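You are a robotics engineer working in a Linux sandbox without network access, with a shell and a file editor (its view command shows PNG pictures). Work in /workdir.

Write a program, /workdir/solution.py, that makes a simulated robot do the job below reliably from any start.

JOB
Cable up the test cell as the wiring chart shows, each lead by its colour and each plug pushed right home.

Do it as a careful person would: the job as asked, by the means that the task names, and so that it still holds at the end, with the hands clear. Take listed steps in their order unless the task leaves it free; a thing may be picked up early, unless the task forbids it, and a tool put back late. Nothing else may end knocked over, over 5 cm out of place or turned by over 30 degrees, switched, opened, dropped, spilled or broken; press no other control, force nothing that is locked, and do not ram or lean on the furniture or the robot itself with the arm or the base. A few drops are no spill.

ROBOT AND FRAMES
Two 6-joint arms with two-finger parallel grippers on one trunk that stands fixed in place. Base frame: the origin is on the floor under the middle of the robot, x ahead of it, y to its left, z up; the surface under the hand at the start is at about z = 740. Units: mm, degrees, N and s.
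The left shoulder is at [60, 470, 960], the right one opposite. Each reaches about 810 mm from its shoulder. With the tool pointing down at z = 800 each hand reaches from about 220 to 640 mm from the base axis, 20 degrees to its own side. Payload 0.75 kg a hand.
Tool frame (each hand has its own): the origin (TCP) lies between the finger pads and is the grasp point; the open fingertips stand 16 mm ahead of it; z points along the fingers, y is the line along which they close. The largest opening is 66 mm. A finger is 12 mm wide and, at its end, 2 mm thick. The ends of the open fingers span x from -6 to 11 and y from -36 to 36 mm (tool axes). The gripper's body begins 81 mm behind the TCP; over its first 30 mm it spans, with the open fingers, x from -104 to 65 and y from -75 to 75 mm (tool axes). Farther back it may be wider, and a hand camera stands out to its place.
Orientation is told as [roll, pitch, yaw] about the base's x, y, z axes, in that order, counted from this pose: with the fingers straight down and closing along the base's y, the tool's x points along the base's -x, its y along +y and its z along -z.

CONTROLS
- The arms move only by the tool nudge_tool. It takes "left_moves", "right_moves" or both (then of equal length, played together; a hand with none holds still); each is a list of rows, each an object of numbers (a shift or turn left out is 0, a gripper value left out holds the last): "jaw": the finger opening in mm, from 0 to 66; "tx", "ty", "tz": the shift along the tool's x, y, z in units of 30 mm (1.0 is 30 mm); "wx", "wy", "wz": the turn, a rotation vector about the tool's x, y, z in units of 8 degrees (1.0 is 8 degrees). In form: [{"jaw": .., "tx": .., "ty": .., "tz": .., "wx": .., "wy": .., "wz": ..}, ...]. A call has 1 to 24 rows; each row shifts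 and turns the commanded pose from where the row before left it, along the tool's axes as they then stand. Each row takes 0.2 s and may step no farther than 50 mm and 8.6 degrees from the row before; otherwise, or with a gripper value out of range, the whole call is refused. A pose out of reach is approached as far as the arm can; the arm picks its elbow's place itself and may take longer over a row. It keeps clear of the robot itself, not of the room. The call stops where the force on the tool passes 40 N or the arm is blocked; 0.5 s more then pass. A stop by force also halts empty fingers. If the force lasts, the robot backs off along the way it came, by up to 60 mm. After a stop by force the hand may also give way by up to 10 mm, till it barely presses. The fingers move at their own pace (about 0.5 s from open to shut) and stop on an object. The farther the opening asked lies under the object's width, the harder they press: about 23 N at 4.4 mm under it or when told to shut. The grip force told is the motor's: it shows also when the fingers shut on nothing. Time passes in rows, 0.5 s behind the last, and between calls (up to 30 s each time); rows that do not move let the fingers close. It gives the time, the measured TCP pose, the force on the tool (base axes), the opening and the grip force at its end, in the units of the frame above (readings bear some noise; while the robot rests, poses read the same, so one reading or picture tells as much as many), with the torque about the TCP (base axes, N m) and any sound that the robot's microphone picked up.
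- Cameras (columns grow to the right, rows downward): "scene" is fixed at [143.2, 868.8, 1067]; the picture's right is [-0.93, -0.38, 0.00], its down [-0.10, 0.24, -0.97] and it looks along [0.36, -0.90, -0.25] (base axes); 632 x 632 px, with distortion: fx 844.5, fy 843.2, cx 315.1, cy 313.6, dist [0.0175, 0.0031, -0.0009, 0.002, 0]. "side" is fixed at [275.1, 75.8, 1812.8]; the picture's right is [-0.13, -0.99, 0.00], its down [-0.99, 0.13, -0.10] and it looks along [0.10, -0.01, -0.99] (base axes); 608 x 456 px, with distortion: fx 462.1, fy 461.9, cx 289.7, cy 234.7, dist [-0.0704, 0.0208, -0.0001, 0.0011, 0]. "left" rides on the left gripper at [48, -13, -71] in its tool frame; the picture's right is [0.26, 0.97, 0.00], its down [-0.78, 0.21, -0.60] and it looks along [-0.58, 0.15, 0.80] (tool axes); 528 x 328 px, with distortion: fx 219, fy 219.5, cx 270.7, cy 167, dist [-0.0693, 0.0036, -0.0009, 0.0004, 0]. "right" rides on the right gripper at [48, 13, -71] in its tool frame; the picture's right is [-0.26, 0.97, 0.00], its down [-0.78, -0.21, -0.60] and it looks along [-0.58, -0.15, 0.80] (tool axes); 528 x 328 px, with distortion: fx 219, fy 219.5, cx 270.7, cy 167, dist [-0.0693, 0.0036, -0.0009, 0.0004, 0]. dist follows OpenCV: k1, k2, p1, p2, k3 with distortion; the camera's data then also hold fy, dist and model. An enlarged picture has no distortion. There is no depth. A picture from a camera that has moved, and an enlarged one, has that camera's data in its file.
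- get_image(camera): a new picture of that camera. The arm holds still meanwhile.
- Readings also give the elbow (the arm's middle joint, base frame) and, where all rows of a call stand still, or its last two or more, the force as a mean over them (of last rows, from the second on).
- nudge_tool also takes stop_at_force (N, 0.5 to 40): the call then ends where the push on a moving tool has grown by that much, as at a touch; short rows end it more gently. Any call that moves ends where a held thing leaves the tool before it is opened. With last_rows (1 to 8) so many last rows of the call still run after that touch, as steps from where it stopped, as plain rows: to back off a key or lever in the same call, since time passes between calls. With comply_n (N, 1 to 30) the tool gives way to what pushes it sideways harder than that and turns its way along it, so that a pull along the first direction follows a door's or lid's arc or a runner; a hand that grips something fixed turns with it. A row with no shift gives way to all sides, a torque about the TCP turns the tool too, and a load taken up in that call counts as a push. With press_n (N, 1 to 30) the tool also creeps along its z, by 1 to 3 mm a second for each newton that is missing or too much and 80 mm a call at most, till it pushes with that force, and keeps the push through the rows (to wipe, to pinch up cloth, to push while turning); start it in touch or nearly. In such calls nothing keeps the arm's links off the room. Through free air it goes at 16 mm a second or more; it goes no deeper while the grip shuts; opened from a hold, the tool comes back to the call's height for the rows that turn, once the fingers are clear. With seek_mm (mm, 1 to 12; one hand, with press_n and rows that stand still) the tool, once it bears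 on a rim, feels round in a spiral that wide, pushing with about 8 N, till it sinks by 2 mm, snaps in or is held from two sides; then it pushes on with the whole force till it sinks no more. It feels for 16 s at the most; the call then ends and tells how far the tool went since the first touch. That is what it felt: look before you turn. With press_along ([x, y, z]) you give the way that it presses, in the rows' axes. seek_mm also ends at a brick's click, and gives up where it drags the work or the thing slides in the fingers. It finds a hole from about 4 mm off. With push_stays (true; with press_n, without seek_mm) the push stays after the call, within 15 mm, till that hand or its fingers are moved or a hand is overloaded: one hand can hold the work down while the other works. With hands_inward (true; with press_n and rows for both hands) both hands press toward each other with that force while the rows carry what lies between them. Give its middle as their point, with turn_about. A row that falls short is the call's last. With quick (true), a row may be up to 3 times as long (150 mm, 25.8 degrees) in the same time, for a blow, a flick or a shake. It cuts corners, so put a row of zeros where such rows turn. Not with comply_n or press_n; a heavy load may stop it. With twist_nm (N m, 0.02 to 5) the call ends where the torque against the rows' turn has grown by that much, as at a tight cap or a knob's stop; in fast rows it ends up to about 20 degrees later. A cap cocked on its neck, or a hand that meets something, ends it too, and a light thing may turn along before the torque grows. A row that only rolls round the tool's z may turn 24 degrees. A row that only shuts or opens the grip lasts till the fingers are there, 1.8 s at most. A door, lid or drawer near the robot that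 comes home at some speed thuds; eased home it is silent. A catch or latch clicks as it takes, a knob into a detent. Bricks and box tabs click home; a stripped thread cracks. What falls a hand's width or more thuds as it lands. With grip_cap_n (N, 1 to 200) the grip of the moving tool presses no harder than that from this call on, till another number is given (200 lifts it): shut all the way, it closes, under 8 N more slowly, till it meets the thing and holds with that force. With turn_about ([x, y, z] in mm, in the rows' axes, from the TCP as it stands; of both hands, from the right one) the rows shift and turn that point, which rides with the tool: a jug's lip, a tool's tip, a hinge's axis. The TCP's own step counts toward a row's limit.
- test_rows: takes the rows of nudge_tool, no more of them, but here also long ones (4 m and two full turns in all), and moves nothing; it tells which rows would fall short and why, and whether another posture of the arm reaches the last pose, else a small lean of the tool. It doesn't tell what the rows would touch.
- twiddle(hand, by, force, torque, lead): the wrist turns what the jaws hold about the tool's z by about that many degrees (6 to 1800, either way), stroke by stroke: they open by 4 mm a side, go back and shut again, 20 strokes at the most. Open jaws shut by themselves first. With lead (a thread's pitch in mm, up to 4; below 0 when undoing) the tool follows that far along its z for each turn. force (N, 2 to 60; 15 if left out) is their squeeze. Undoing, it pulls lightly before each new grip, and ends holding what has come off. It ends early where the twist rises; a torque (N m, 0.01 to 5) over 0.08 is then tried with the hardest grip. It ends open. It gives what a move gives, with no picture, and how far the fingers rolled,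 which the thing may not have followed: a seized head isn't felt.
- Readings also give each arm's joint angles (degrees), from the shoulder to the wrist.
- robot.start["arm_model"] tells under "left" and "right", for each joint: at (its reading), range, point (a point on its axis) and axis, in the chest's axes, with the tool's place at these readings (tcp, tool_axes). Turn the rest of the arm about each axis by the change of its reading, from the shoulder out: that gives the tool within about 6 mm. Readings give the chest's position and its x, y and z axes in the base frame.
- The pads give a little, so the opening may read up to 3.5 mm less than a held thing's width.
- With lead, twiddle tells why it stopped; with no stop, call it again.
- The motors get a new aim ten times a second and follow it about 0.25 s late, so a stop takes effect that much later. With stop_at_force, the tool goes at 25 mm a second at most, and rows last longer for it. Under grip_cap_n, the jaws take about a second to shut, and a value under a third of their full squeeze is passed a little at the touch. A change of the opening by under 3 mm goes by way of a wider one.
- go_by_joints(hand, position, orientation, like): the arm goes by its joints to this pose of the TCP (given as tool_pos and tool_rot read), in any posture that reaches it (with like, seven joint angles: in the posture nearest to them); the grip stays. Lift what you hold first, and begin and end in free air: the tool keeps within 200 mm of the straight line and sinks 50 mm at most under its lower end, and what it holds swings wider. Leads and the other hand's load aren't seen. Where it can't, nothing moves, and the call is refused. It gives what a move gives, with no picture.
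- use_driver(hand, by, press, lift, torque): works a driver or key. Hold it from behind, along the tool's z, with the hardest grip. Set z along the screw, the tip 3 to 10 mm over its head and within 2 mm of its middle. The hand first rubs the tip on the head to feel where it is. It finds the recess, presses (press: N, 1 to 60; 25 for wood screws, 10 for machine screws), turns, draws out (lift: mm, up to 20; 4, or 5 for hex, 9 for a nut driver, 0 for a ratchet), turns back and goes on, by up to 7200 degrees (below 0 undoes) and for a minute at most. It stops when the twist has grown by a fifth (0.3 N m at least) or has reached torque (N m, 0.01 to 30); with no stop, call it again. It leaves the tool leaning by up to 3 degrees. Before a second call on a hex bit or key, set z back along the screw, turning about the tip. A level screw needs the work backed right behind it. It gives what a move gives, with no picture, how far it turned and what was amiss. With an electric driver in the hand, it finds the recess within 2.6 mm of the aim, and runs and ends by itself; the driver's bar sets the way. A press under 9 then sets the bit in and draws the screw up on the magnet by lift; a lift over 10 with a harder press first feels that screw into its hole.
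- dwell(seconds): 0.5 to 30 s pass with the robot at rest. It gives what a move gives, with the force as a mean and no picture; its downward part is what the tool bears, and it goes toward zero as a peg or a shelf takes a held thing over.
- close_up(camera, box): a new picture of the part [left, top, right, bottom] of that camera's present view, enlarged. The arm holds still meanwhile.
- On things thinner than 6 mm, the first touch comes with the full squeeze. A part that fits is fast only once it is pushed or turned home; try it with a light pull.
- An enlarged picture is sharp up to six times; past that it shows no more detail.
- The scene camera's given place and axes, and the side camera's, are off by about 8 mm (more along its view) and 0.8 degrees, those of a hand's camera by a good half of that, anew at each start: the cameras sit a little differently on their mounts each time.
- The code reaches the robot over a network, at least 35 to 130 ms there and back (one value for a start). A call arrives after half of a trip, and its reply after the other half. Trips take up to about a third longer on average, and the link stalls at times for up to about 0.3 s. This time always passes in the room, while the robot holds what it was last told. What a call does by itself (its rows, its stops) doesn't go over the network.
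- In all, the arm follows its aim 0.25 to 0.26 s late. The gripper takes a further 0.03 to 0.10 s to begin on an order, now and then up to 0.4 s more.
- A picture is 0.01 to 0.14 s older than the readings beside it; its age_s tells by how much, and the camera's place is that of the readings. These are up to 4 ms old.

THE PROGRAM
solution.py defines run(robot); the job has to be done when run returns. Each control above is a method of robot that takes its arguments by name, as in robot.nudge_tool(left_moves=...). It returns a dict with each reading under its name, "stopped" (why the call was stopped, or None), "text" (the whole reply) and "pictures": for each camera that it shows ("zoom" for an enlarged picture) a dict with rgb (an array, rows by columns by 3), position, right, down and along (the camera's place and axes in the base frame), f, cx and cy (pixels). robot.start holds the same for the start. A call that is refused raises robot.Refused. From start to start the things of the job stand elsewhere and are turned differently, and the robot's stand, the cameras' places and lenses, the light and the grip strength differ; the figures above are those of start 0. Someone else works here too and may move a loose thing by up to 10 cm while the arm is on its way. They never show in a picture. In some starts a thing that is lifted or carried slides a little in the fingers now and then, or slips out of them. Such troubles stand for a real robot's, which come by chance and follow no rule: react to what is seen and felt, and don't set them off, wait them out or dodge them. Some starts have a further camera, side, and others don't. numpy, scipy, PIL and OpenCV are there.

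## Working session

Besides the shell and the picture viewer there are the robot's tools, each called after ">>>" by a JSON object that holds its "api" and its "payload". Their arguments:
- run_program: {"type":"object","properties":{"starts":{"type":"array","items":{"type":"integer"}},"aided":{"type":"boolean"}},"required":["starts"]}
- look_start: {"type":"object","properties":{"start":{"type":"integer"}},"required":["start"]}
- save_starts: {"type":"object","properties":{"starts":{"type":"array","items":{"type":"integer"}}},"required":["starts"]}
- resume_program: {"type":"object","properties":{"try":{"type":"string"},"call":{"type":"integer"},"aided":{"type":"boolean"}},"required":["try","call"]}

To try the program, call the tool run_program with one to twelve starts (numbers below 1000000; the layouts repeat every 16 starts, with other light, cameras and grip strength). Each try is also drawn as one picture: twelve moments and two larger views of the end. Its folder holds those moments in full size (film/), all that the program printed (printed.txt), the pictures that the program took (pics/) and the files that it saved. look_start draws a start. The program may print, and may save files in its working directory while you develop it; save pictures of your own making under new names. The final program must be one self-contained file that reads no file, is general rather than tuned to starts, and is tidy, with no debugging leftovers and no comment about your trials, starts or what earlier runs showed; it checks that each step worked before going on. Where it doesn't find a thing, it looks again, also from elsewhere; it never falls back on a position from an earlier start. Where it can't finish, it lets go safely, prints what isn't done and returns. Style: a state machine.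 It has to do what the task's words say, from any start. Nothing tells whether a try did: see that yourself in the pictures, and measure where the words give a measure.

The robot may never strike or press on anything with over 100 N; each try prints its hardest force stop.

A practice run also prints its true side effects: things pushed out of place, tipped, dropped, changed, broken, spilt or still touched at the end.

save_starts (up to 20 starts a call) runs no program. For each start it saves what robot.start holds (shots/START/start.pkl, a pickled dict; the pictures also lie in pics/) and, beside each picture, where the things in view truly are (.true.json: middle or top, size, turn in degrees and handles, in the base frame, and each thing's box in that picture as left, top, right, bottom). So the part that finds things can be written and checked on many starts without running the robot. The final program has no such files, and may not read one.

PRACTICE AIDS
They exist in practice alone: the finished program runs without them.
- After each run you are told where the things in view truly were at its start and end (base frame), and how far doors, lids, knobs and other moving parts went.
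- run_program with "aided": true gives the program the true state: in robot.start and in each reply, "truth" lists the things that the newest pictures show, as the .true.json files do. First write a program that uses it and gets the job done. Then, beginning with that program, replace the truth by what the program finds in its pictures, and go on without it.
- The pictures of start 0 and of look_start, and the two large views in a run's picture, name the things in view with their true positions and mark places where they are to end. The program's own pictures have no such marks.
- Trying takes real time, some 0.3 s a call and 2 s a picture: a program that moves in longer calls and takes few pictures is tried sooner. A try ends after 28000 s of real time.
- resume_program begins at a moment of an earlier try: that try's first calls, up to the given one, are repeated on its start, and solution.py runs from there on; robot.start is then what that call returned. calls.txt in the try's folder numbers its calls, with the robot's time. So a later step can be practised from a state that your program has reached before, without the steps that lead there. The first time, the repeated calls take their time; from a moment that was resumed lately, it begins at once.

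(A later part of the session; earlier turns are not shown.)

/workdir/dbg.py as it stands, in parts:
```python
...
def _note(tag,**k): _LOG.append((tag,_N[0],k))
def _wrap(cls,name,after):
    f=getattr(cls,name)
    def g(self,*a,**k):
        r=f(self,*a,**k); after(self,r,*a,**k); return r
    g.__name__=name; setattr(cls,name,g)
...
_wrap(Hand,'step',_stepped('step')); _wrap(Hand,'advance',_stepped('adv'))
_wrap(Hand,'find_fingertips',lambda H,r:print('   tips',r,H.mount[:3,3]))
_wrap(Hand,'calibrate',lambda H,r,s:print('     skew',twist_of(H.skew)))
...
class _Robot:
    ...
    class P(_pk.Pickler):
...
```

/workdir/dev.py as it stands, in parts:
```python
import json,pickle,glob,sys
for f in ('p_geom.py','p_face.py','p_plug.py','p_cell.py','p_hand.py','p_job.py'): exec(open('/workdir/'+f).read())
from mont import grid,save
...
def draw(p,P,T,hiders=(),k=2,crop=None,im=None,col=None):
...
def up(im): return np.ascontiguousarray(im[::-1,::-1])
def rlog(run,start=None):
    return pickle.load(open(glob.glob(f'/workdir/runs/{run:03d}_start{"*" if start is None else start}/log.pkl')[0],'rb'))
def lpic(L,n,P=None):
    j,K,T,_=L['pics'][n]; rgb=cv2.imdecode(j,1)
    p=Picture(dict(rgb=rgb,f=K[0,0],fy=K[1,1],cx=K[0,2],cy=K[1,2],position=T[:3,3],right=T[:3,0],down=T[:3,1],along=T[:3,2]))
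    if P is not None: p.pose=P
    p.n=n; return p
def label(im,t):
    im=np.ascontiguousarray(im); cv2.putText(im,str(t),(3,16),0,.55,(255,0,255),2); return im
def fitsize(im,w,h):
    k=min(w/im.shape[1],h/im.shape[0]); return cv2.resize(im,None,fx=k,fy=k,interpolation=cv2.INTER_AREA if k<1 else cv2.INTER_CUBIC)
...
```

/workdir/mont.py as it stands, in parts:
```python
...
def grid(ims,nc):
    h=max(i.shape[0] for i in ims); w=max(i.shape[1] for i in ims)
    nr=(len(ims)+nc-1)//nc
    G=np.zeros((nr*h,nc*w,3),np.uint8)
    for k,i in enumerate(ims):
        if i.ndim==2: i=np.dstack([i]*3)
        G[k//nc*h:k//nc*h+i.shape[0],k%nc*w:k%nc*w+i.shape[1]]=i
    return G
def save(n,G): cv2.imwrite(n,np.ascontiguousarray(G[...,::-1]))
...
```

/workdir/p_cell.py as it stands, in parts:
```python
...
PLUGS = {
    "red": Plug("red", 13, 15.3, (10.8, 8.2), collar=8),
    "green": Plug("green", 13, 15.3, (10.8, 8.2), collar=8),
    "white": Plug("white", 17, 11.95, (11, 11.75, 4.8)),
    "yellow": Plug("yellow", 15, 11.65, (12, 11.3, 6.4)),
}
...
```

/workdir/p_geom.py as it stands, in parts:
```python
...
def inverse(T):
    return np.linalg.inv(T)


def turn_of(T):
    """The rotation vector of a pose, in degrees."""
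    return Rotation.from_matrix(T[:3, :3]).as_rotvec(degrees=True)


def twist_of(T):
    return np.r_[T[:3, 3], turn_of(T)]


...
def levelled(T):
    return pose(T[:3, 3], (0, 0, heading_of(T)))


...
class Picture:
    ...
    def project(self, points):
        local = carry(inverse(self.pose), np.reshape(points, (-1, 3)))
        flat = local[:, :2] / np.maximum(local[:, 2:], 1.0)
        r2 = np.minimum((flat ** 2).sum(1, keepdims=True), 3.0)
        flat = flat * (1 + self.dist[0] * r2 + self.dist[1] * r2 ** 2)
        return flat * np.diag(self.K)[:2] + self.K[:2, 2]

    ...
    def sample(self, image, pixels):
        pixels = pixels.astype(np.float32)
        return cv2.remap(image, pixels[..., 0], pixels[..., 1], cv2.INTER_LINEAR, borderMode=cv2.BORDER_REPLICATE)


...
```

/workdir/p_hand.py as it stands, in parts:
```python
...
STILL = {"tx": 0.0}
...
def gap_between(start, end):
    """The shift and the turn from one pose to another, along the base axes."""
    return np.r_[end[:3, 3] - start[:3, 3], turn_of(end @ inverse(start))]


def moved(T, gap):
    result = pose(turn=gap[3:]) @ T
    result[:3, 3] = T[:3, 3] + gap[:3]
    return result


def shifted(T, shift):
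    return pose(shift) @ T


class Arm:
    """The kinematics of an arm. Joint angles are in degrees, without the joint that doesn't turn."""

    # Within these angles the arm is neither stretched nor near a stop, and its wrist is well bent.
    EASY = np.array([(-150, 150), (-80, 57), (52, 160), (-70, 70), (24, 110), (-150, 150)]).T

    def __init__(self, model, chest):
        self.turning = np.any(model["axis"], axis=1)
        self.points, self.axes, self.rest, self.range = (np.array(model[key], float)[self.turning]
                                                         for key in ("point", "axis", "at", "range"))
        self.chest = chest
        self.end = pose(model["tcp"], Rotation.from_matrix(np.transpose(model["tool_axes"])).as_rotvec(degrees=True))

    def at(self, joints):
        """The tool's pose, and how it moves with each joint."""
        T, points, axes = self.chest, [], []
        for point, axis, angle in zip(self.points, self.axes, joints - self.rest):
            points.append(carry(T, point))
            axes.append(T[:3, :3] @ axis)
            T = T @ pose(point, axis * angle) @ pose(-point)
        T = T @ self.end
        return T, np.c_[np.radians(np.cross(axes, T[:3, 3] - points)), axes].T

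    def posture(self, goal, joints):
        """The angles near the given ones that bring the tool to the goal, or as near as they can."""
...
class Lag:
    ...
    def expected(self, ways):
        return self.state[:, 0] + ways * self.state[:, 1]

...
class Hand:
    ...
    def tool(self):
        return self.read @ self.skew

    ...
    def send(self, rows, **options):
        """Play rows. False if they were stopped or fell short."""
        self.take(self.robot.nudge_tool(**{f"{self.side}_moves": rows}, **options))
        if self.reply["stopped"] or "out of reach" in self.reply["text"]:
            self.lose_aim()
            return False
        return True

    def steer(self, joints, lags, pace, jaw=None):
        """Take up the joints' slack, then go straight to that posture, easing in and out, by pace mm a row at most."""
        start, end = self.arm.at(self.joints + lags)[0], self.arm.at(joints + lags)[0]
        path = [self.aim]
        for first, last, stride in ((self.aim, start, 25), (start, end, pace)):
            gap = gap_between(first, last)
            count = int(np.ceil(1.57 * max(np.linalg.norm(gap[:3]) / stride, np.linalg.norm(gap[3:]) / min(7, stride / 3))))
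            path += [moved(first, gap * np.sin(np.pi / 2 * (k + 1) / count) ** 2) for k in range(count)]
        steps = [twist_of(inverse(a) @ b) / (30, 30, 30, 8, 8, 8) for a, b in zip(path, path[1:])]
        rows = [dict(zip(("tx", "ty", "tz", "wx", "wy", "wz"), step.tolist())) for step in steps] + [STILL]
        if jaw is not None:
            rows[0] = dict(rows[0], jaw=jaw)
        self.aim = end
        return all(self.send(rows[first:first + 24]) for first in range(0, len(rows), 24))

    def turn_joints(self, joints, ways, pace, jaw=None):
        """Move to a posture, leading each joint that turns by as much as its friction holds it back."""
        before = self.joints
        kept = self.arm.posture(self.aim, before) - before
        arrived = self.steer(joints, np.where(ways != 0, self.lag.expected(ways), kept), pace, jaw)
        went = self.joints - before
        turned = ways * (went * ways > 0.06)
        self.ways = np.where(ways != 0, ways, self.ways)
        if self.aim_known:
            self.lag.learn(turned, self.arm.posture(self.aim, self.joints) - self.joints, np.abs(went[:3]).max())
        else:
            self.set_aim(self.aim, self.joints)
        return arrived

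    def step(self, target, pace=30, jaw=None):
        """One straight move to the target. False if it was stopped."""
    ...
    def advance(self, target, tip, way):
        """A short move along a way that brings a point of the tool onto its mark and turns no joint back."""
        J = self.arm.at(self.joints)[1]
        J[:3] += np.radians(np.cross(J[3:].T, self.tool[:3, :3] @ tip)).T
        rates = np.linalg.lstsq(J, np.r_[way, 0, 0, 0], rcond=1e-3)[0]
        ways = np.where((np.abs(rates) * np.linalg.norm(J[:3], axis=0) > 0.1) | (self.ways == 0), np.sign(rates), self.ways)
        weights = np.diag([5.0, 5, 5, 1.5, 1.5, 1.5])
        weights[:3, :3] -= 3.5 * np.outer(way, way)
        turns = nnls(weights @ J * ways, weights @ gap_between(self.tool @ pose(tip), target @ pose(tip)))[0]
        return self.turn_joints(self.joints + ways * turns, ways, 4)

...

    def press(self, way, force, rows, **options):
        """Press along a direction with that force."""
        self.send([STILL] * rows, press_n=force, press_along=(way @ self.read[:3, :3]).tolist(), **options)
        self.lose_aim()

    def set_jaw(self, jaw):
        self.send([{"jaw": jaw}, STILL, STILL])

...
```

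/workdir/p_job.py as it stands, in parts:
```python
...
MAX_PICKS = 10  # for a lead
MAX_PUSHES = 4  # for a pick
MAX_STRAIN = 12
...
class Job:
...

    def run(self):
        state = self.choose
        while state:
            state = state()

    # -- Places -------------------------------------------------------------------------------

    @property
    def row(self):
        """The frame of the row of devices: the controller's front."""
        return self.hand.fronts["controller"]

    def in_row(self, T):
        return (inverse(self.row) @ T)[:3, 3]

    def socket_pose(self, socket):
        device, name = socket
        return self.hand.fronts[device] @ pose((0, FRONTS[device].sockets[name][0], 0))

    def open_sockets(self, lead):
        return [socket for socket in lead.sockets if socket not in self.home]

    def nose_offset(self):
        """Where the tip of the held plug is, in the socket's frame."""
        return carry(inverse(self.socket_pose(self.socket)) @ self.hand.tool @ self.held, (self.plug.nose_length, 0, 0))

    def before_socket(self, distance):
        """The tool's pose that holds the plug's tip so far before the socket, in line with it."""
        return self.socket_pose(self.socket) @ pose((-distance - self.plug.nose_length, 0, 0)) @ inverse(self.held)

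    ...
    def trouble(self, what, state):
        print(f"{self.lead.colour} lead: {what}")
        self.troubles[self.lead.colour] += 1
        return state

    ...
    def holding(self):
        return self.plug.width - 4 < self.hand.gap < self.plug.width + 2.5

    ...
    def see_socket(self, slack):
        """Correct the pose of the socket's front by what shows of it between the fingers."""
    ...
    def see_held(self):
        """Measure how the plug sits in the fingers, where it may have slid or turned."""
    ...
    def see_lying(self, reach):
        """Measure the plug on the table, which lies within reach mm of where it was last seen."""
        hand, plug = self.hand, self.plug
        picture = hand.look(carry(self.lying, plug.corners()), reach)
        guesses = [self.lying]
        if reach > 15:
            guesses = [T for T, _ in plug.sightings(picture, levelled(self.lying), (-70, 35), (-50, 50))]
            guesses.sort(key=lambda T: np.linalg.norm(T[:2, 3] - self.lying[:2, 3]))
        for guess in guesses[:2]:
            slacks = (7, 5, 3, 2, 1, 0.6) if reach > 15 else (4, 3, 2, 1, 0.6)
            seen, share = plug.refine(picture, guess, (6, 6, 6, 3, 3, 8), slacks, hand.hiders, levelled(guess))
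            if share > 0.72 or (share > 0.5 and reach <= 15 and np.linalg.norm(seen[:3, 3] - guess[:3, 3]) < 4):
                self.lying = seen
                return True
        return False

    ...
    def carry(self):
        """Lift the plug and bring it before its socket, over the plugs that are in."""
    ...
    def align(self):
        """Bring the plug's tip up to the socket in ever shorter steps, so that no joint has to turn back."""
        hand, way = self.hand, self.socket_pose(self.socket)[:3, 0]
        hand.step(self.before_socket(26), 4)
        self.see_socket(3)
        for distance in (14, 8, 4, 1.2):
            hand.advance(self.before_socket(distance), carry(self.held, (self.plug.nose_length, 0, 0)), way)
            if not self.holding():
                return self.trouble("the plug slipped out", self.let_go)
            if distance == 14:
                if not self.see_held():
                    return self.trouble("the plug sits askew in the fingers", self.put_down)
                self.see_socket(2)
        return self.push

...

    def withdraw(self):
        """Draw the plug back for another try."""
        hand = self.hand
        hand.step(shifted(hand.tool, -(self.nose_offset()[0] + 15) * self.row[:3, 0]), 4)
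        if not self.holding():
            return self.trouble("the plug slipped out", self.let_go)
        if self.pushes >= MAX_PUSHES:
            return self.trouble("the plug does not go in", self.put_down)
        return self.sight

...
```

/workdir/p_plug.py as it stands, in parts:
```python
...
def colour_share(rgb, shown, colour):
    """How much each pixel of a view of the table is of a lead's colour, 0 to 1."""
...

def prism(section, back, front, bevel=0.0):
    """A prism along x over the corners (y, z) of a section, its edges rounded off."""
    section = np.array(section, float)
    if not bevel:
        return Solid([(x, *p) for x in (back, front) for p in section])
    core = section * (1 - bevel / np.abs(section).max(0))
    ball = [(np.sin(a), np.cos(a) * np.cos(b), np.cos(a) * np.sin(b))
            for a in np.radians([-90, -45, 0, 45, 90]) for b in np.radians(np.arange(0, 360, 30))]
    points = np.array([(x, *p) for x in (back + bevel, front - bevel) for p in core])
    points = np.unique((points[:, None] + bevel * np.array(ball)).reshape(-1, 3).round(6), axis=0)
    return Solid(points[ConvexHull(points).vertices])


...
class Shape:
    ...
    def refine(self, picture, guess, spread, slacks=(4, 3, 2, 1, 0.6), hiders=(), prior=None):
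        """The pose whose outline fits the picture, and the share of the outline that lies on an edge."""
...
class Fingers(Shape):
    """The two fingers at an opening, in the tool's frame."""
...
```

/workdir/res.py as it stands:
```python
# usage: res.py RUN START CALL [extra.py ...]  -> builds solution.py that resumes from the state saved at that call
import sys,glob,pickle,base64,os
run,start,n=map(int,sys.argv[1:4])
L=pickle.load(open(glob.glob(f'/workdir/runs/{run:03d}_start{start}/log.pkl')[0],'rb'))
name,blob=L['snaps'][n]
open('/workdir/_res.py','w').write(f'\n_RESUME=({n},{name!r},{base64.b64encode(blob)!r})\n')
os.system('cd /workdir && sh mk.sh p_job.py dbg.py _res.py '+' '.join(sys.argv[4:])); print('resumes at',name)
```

```bash
cd /workdir && python3 - <<'EOF'
import re
s=open('p_hand.py').read()
s=s.replace('''    def __init__(self, model, chest):
        self.turning''','''    STIFFNESS = np.array([3.0, 4.6, 5.5, 1.2, 2.0, 1.2])  # N m per degree

    def __init__(self, model, chest):
        self.turning''').replace("(-150, 150)]).T\n\n    STIFF","(-150, 150)]).T\n    STIFF")
s=s.replace('''    def at(self, joints):
        """The tool's pose, and how it moves with each joint."""''','''    def at(self, joints, tip=(0, 0, 0)):
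        """The tool's pose, and how a point of it moves and turns with each joint."""''')
s=s.replace("np.cross(axes, T[:3, 3] - points)","np.cross(axes, carry(T, tip) - points)")
old=s[s.index("    def steer("):s.index("    def turn_joints(")]
new='''    def follow(self, legs, jaw=None):
        """Lead the aim straight through some (pose, most mm a row), easing in and out."""
        path = [self.aim]
        for end, pace in legs:
            start = path[-1]
            gap = gap_between(start, end)
            count = int(np.ceil(1.57 * max(np.linalg.norm(gap[:3]) / pace, np.linalg.norm(gap[3:]) / min(7, pace / 3))))
            path += [moved(start, gap * np.sin(np.pi / 2 * (k + 1) / count) ** 2) for k in range(count)]
        steps = [twist_of(inverse(a) @ b) / (30, 30, 30, 8, 8, 8) for a, b in zip(path, path[1:])]
        rows = [dict(zip(("tx", "ty", "tz", "wx", "wy", "wz"), step.tolist())) for step in steps] + [STILL]
        if jaw is not None:
            rows[0] = dict(rows[0], jaw=jaw)
        self.aim = path[-1]
        return all(self.send(rows[first:first + 24]) for first in range(0, len(rows), 24))

'''
s=s.replace(old,new)
s=s.replace('''        """Move to a posture, leading each joint that turns by as much as its friction holds it back."""
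        before = self.joints
        kept = self.arm.posture(self.aim, before) - before
        arrived = self.steer(joints, np.where(ways != 0, self.lag.expected(ways), kept), pace, jaw)
''','''        """Take up the slack, then move to a posture, leading each joint by as much as its friction holds it back."""
        before = self.joints
        lags = np.where(ways != 0, self.lag.expected(ways), self.arm.posture(self.aim, before) - before)
        arrived = self.follow([(self.arm.at(before + lags)[0], 25), (self.arm.at(joints + lags)[0], pace)], jaw)
''')
s=s.replace('''        J = self.arm.at(self.joints)[1]
        J[:3] += np.radians(np.cross(J[3:].T, self.tool[:3, :3] @ tip)).T
''','''        J = self.arm.at(self.joints, tip)[1]
''')
old=s[s.index("    def press("):s.index("    def set_jaw(")]
new='''    def bear(self, target, tip, force, ways):
        """Aim at the target with each joint wound up so that, held there, the tip pushes with just that force."""
        joints = self.arm.posture(target @ inverse(self.skew), self.joints)
        load = np.degrees(self.arm.at(joints, tip)[1][:3]).T @ force / 1000 / self.arm.STIFFNESS
        return self.follow([(self.arm.at(joints + self.lag.expected(ways) + load)[0], 6)])

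'''
s=s.replace(old,new)
open('p_hand.py','w').write(s)

s=open('p_job.py').read()
old=s[s.index("        for distance in (14, 8, 4, 1.2):"):s.index("    def withdraw(")]
new='''        for distance in (14, 8, 3.5):
            hand.advance(self.before_socket(distance), self.tip, way)
            if not self.holding():
                return self.trouble("the plug slipped out", self.let_go)
            if distance == 14:
                if not self.see_held():
                    return self.trouble("the plug sits askew in the fingers", self.put_down)
                self.see_socket(2)
        return self.push

    def push(self):
        """Slide the plug in, and where it meets resistance push ever harder, straight along the socket, till it snaps."""
        hand, way = self.hand, self.socket_pose(self.socket)[:3, 0]
        self.pushes += 1
        line, snaps, force = self.before_socket(0), hand.snaps, 0.0
        for _ in range(18):
            depth = self.nose_offset()[0]
            if not hand.bear(shifted(line, (depth + 2) * way), self.tip, force * way, hand.ways) or hand.snaps > snaps:
                break
            if self.nose_offset()[0] < depth + 1.2:
                force += 3
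            if force > (7 if self.nose_offset()[0] < 3.5 else 28):
                break
        hand.bear(hand.tool, self.tip, 0 * way, 0)
        return self.release if hand.snaps > snaps else self.withdraw

'''
s=s.replace(old,new)
s=s.replace('''    def nose_offset(self):
        """Where the tip of the held plug is, in the socket's frame."""
        return carry(inverse(self.socket_pose(self.socket)) @ self.hand.tool @ self.held, (self.plug.nose_length, 0, 0))
''','''    @property
    def tip(self):
        """The tip of the held plug, in the tool's frame."""
        return carry(self.held, (self.plug.nose_length, 0, 0))

    def nose_offset(self):
        """Where that tip is in the socket's frame."""
        return carry(inverse(self.socket_pose(self.socket)) @ self.hand.tool, self.tip)
''')
s=s.replace("MAX_PUSHES = 4","MAX_PUSHES = 6")
# foreign leads hide the outline of a lying plug
s=s.replace('''            seen, share = plug.refine(picture, guess, (6, 6, 6, 3, 3, 8), slacks, hand.hiders, levelled(guess))''','''            hiders = hand.hiders + [OtherLeads(picture, plug.colour, guess)]
            seen, share = plug.refine(picture, guess, (6, 6, 3, 3, 3, 8), slacks, hiders, levelled(guess))''')
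open('p_job.py','w').write(s)

s=open('p_plug.py').read()
s=s.replace('''def prism(section''','''class OtherLeads:
    """The leads of other colours in a picture, as things that hide a plug near the pose T."""

    def __init__(self, picture, colour, T):
        self.picture = picture
        sharpness = picture.f / np.linalg.norm(T[:3, 3] - picture.eye)
        rgb = cv2.resize(picture.rgb, None, fx=1.5 / sharpness, fy=1.5 / sharpness, interpolation=cv2.INTER_AREA)
        shares = [colour_share(rgb.astype(np.float32) + 4, np.ones(rgb.shape[:2], bool), other)
                  for other in ("red", "green", "yellow", "white") if other != colour]
        cover = cv2.morphologyEx(np.max(shares, 0), cv2.MORPH_OPEN, np.ones((3, 3)))
        self.cover = cv2.resize(cv2.dilate(cover, cv2.getStructuringElement(cv2.MORPH_ELLIPSE, (5, 5))), picture.size)

    def meets(self, eye, points, margin=0.0):
        return self.picture.sample(self.cover, self.picture.project(points)[None])[0] > 0.45


def prism(section''')
open('p_plug.py','w').write(s)

s=open('dbg.py').read()
s=s.replace("_wrap(Hand,'find_fingertips'",'''def _bore(H,r,target,tip,force,ways):
    job=_J[0]; M=np.array(H.reply[H.side+'_wrist_torque']); S=job.socket_pose(job.socket); lag=H.arm.posture(H.aim,H.joints)-H.joints
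    print(f"   [{_N[0]}] bear {np.linalg.norm(force):.0f} nose",job.nose_offset(),turn_of(inverse(S)@H.tool@job.held).round(1),'F',(H.force@S[:3,:3]).round(1),'M',M)
    _note('bear',force=np.linalg.norm(force),F=H.force,M=M,lag=lag,exp=H.lag.expected(ways),joints=H.joints,J=H.arm.at(H.joints)[1],nose=job.nose_offset(),S=S,side=H.side,socket=job.socket,colour=job.lead.colour,snaps=H.snaps,relax=np.isscalar(ways),pushes=job.pushes,ways=H.ways.copy())
_wrap(Hand,'bear',_bore)
_wrap(Hand,'find_fingertips\'''')
open('dbg.py','w').write(s)
EOF
cat > t2.py <<'EOF'
exec(open('dev.py').read())
ims=[]
for st,ns in ((0,[117,121,373,377,28,155,214]),(1,None)):
    L=rlog(17,st)
    for tag,m,k in L['log']:
        if tag=='plug' and k['state'] in('approach','grasp') and (k['pic']['n'] in ns if ns else k['state']=='approach' and k['colour'] in('white','yellow')):
            p=lpic(L,k['pic']['n'],k['pic']['pose']); P=PLUGS[k['colour']]; O=OtherLeads(p,P.colour,k['guess']); hid=Fingers(k['gap']).at(k['tool'])+[O]
            T,sh=P.refine(p,k['guess'],(6,6,3,3,3,8),(7,5,3,2,1,.6),hid,levelled(k['guess']))
            print(p.n,round(k['share'],2),twist_of(k['T']),round(sh,2),twist_of(T))
            p.rgb[O.cover>.45]//=2
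            ims.append(label(fitsize(up(draw(p,P,T,hid)),528,330),f'{p.n} {sh:.2f}'))
save('v/m.png',grid(ims,3))
EOF
python3 t2.py
```

```text
28 0.97 [509.98 165.96 744.76   0.26   0.67 -23.71] 0.97 [509.99 165.96 744.74   0.38   0.69 -23.67]
117 0.42 [443.92 233.9  729.1  -21.13  -5.35 -29.64] 0.99 [432.3  238.04 743.99   0.68   2.16 -41.09]
121 0.44 [393.01 253.77 747.81 -10.06   9.61 159.  ] 0.72 [400.87 258.93 746.27   1.25   1.14 138.02]
155 1.0 [456.37 -97.04 746.47  -0.54   1.53 -16.75] 1.0 [456.37 -97.04 746.47  -0.56   1.51 -16.75]
214 1.0 [ 367.28 -314.53  746.7    -0.88   -0.89  -38.66] 1.0 [ 367.21 -314.5   746.74   -1.04   -0.41  -38.75]
373 0.55 [443.89 222.64 717.5    5.77  -4.03 -31.4 ] 1.0 [428.42 233.92 743.95  -0.63   3.   -42.07]
377 0.54 [445.18 221.77 715.73   6.04  -3.93 -30.67] 0.99 [428.91 233.62 743.32  -0.31   2.59 -42.1 ]
200 1.0 [ 445.71 -217.9   746.31   -0.24    1.86   -7.79] 1.0 [ 445.73 -217.9   746.29   -0.23    1.8    -7.79]
230 1.0 [ 447.08 -127.42  745.43   -0.04    1.3    -3.01] 1.0 [ 447.08 -127.42  745.42   -0.03    1.28   -3.  ]
260 1.0 [ 443.58 -269.87  745.37   -0.98   -0.27   -3.28] 1.0 [ 443.5  -269.88  745.3    -0.96    0.64   -3.4 ]
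289 0.99 [ 446.72 -181.78  745.7    -0.12   -0.48   -3.52] 1.0 [ 446.79 -181.79  745.64   -0.28   -0.65   -3.5 ]
```

View /workdir/v/m.png

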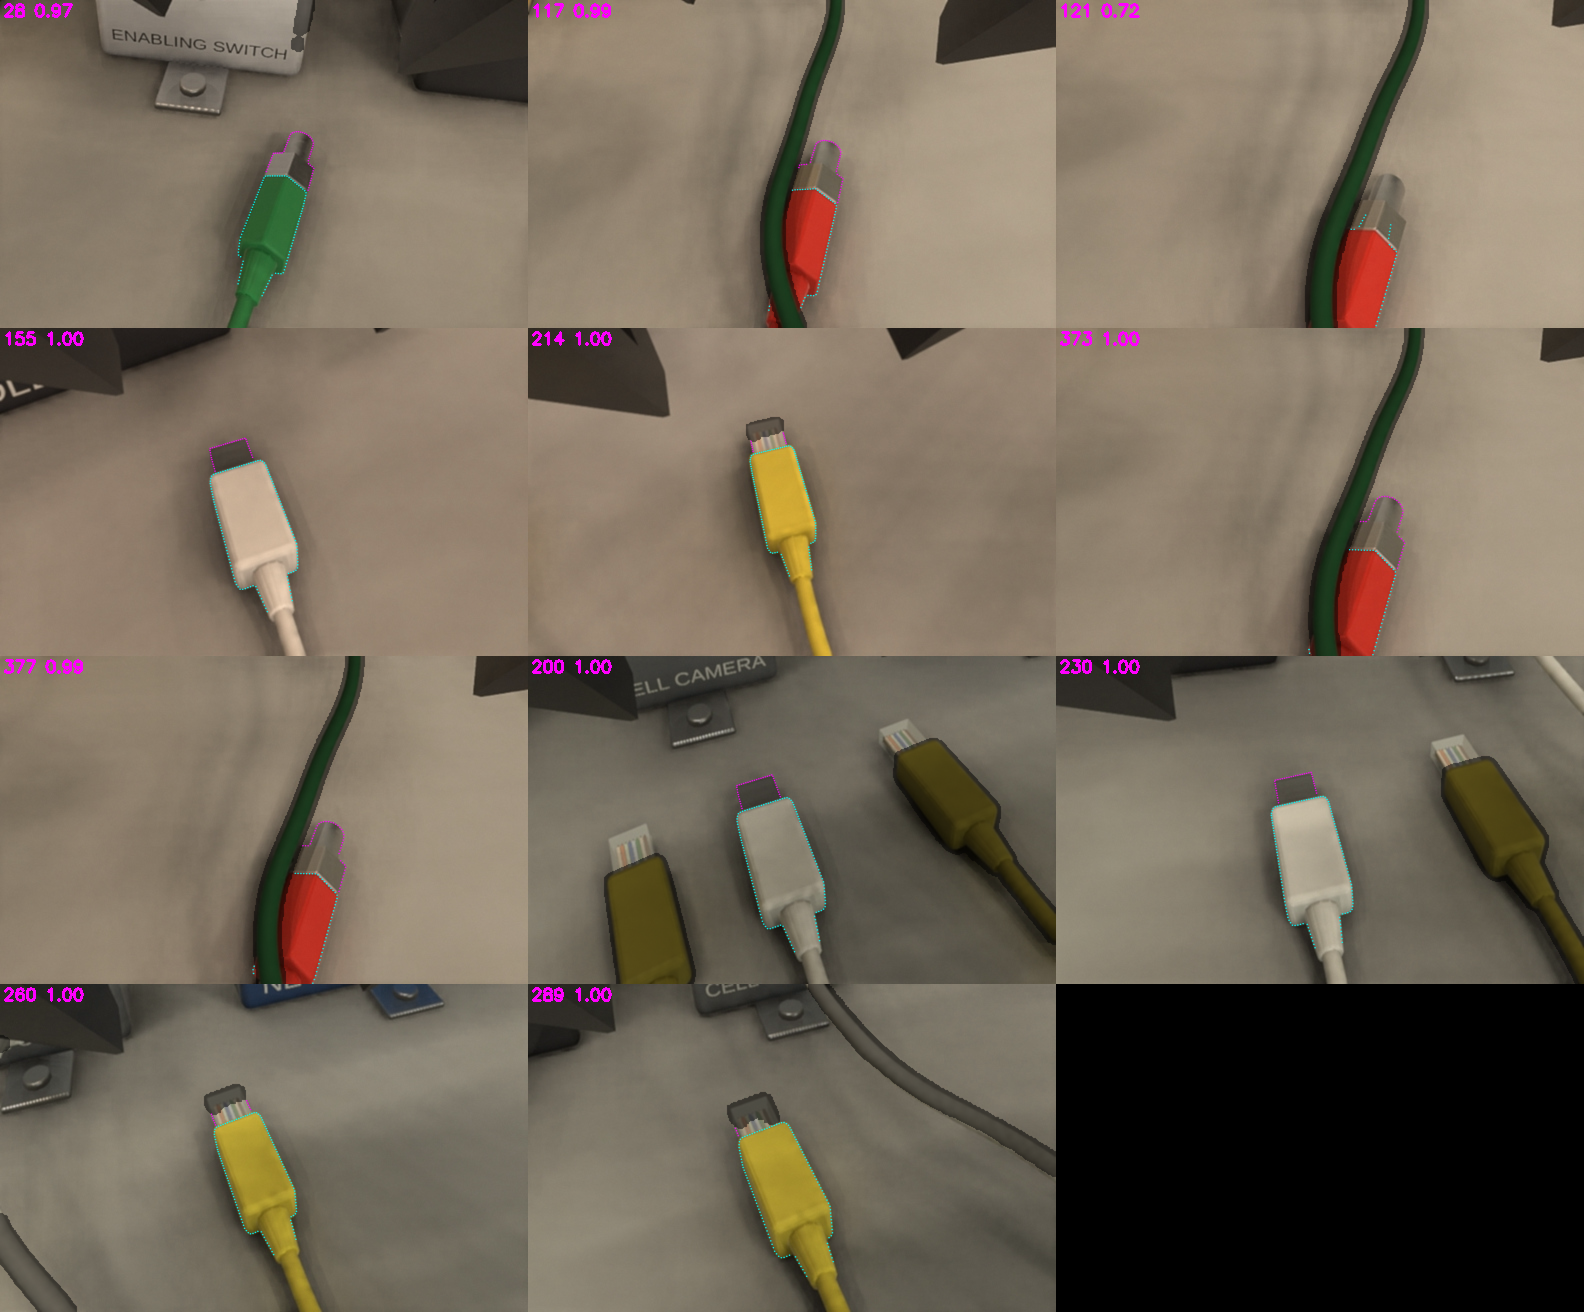

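```bash
cd /workdir && ls && wc -l p_*.py dbg.py dev.py res.py mk.sh && cat mk.sh && cat p_geom.py p_cell.py
```

```text
_res.py
an1.py
an2.py
an3.py
ba.py
base.py
dbg.py
dev.py
exp1.py
exp2.py
exp_lib.py
faces1.py
faces2.py
faces3.py
faces4.py
faces5.py
faces6.py
faceviews.pkl
find1.py
fing1.py
fing2.py
fing3.py
fmodels.pkl
fposes.pkl
layouts.pkl
mk.sh
mont.py
p_cell.py
p_face.py
p_geom.py
p_hand.py
p_hand_old.py
p_job.py
p_job_old.py
p_plug.py
p_plug_old.py
pics
plugs1.py
pr1.py
pr_lib.py
probe.py
probe_a.py
probe_lib.py
q1.py
reach1.py
reach2.py
reach3.py
reach4.py
res.py
runs
shots
showp.py
solution.py
start0
stiff1.py
stiff2.py
t1.py
t2.py
tips1.py
v
z1.py
    40 p_cell.py
   168 p_face.py
   122 p_geom.py
   281 p_hand.py
   180 p_hand_old.py
   426 p_job.py
   355 p_job_old.py
   252 p_plug.py
   148 p_plug_old.py
   102 dbg.py
    42 dev.py
     7 res.py
     1 mk.sh
  2124 total
cat p_geom.py p_face.py p_plug.py p_cell.py p_hand.py "$@" > solution.py
from collections import Counter, namedtuple

import cv2
import numpy as np
from scipy.optimize import least_squares, nnls
from scipy.spatial import ConvexHull
from scipy.spatial.transform import Rotation

# ---------------------------------------------------------------------------------------------
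# Poses (4 x 4 matrices, mm) and pictures
# ---------------------------------------------------------------------------------------------


def pose(shift=(0, 0, 0), turn=(0, 0, 0)):
    """A pose from a shift and a rotation vector in degrees."""
    T = np.eye(4)
    T[:3, :3] = cv2.Rodrigues(np.radians(np.array(turn, float)))[0]
    T[:3, 3] = shift
    return T


def inverse(T):
    return np.linalg.inv(T)


def turn_of(T):
    """The rotation vector of a pose, in degrees."""
    return Rotation.from_matrix(T[:3, :3]).as_rotvec(degrees=True)


def twist_of(T):
    return np.r_[T[:3, 3], turn_of(T)]


def heading_of(T):
    return np.degrees(np.arctan2(T[1, 0], T[0, 0]))


def levelled(T):
    return pose(T[:3, 3], (0, 0, heading_of(T)))


def raised(T, height):
    return pose((0, 0, height)) @ T


def carry(T, points):
    return np.asarray(points, float) @ T[:3, :3].T + T[:3, 3]


def box_corners(xs, ys, zs):
    return np.array([(x, y, z) for x in xs for y in ys for z in zs], float)


class Picture:
    """A picture with its camera's lens and pose."""

    def __init__(self, data):
        self.rgb = np.ascontiguousarray(data["rgb"])
        self.grey = cv2.cvtColor(self.rgb, cv2.COLOR_RGB2GRAY).astype(np.float32)
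        self.size = np.array(self.grey.shape[::-1])
        self.f = data["f"]
        self.K = np.array([[self.f, 0, data["cx"]], [0, data.get("fy", self.f), data["cy"]], [0, 0, 1]])
        self.dist = np.array(data.get("dist", np.zeros(5)), float)
        u, _, v = np.linalg.svd(np.array([data["right"], data["down"], data["along"]], float).T)
        self.pose = pose(data["position"])
        self.pose[:3, :3] = u @ v

    @property
    def eye(self):
        return self.pose[:3, 3]

    def project(self, points):
        local = carry(inverse(self.pose), np.reshape(points, (-1, 3)))
        flat = local[:, :2] / np.maximum(local[:, 2:], 1.0)
        r2 = np.minimum((flat ** 2).sum(1, keepdims=True), 3.0)
        flat = flat * (1 + self.dist[0] * r2 + self.dist[1] * r2 ** 2)
        return flat * np.diag(self.K)[:2] + self.K[:2, 2]

    def shows(self, points, hiders=()):
        """Which points lie in the picture and behind none of the hiders."""
        pixels = self.project(points)
        shown = ((pixels > 3) & (pixels < self.size - 4)).all(1)
        for hider in hiders:
            shown &= ~hider.meets(self.eye, points, margin=0.6)
        return shown

    def rays(self, pixels):
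        flat = cv2.undistortPoints(np.reshape(pixels, (-1, 1, 2)).astype(float), self.K, self.dist)[:, 0]
        return np.c_[flat, np.ones(len(flat))] @ self.pose[:3, :3].T

    def sample(self, image, pixels):
        pixels = pixels.astype(np.float32)
        return cv2.remap(image, pixels[..., 0], pixels[..., 1], cv2.INTER_LINEAR, borderMode=cv2.BORDER_REPLICATE)


def fit_pose(errors, start, prior, spread, rounds=6):
    """The pose that makes errors(pose) small (in units of their noise; outliers lose weight).

    It is held to the prior by spread: six standard deviations, in mm and degrees along the prior's axes.
    Gives the pose and the covariance of these six numbers.
    """
    x = twist_of(inverse(prior) @ start)
    hold = np.diag(1 / np.square(np.array(spread, float)))

    def at(x):
        return prior @ pose(x[:3], x[3:])

    for _ in range(rounds):
        e = errors(at(x))
        J = np.stack([(errors(at(x + 0.01 * d)) - e) / 0.01 for d in np.eye(6)], 1)
        scale = max(2.0, 2.5 * np.median(np.abs(e)))
        weighted = J.T / (1 + (e / scale) ** 2)
        covariance = np.linalg.inv(weighted @ J + hold)
        x = x - covariance @ (weighted @ e + hold @ x)
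    return at(x), covariance


def peak_offset(left, middle, right):
    """Where a parabola through three samples peaks, counted from the middle one."""
    return 0.5 * (left - right) / np.minimum(left - 2 * middle + right, -1e-9)


# ---------------------------------------------------------------------------------------------
# The test cell
# ---------------------------------------------------------------------------------------------

TABLE = 740.0
SOCKET_LEVEL = TABLE + 40
TALLEST = 86  # the highest device, over the sockets

FRONTS = {
    "stop station": Front(74, (130, 25), [("STOP", BOLD, 0.13, 17.49, 11.19), ("STOP STATION", PLAIN, -0.11, -29.65, 6.12)],
                          {"STOP": (0, "round")}),
    "enabling switch": Front(76.6, (170, 25), [("ENABLE", BOLD, 0.29, 19.31, 7.75),
                                               ("ENABLING SWITCH", PLAIN, -0.07, -28.95, 5.02)], {"ENABLE": (0, "round")}),
    "controller": Front(235.7, (40, 200), [("ENABLE", BOLD, 85.3, 19.22, 7.79), ("STOP", BOLD, 30.11, 17.43, 11.34),
                                           ("LAN", BOLD, -29.72, 17.18, 11.67), ("USB", BOLD, -84.79, 17.39, 11.32),
                                           ("CELL CONTROLLER", PLAIN, 0.25, -31.33, 9.37)],
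                        {"ENABLE": (85, "round"), "STOP": (30, "round"), "LAN": (-30, "lan"), "USB": (-85, "usb")}),
    "cell camera": Front(69.4, (90, 200), [("USB", BOLD, 0.35, 17.54, 11.4), ("CELL CAMERA", PLAIN, 0.32, -29.53, 5.85)],
                         {"USB": (0, "usb")}),
    "network switch": Front(126.8, (55, 200), [("1", BOLD, 32.45, 17.5, 12.12), ("2", BOLD, -31.4, 17.37, 12.11),
                                               ("NETWORK SWITCH", PLAIN, 0.49, -30.8, 8.25)],
                            {"1": (32, "spare"), "2": (-32, "lan")}),
}

PLUGS = {
    "red": Plug("red", 13, 15.3, (10.8, 8.2), collar=8),
    "green": Plug("green", 13, 15.3, (10.8, 8.2), collar=8),
    "white": Plug("white", 17, 11.95, (11, 11.75, 4.8)),
    "yellow": Plug("yellow", 15, 11.65, (12, 11.3, 6.4)),
}

# The wiring chart, with the hand on whose side each lead runs. Short leads come first: the long ones pass over them.
Lead = namedtuple("Lead", "colour side sockets")
WIRING = [
    Lead("green", "left", (("controller", "ENABLE"), ("enabling switch", "ENABLE"))),
    Lead("red", "left", (("controller", "STOP"), ("stop station", "STOP"))),
    Lead("white", "right", (("controller", "USB"), ("cell camera", "USB"))),
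    Lead("yellow", "right", (("controller", "LAN"), ("network switch", "2"))),
]
```

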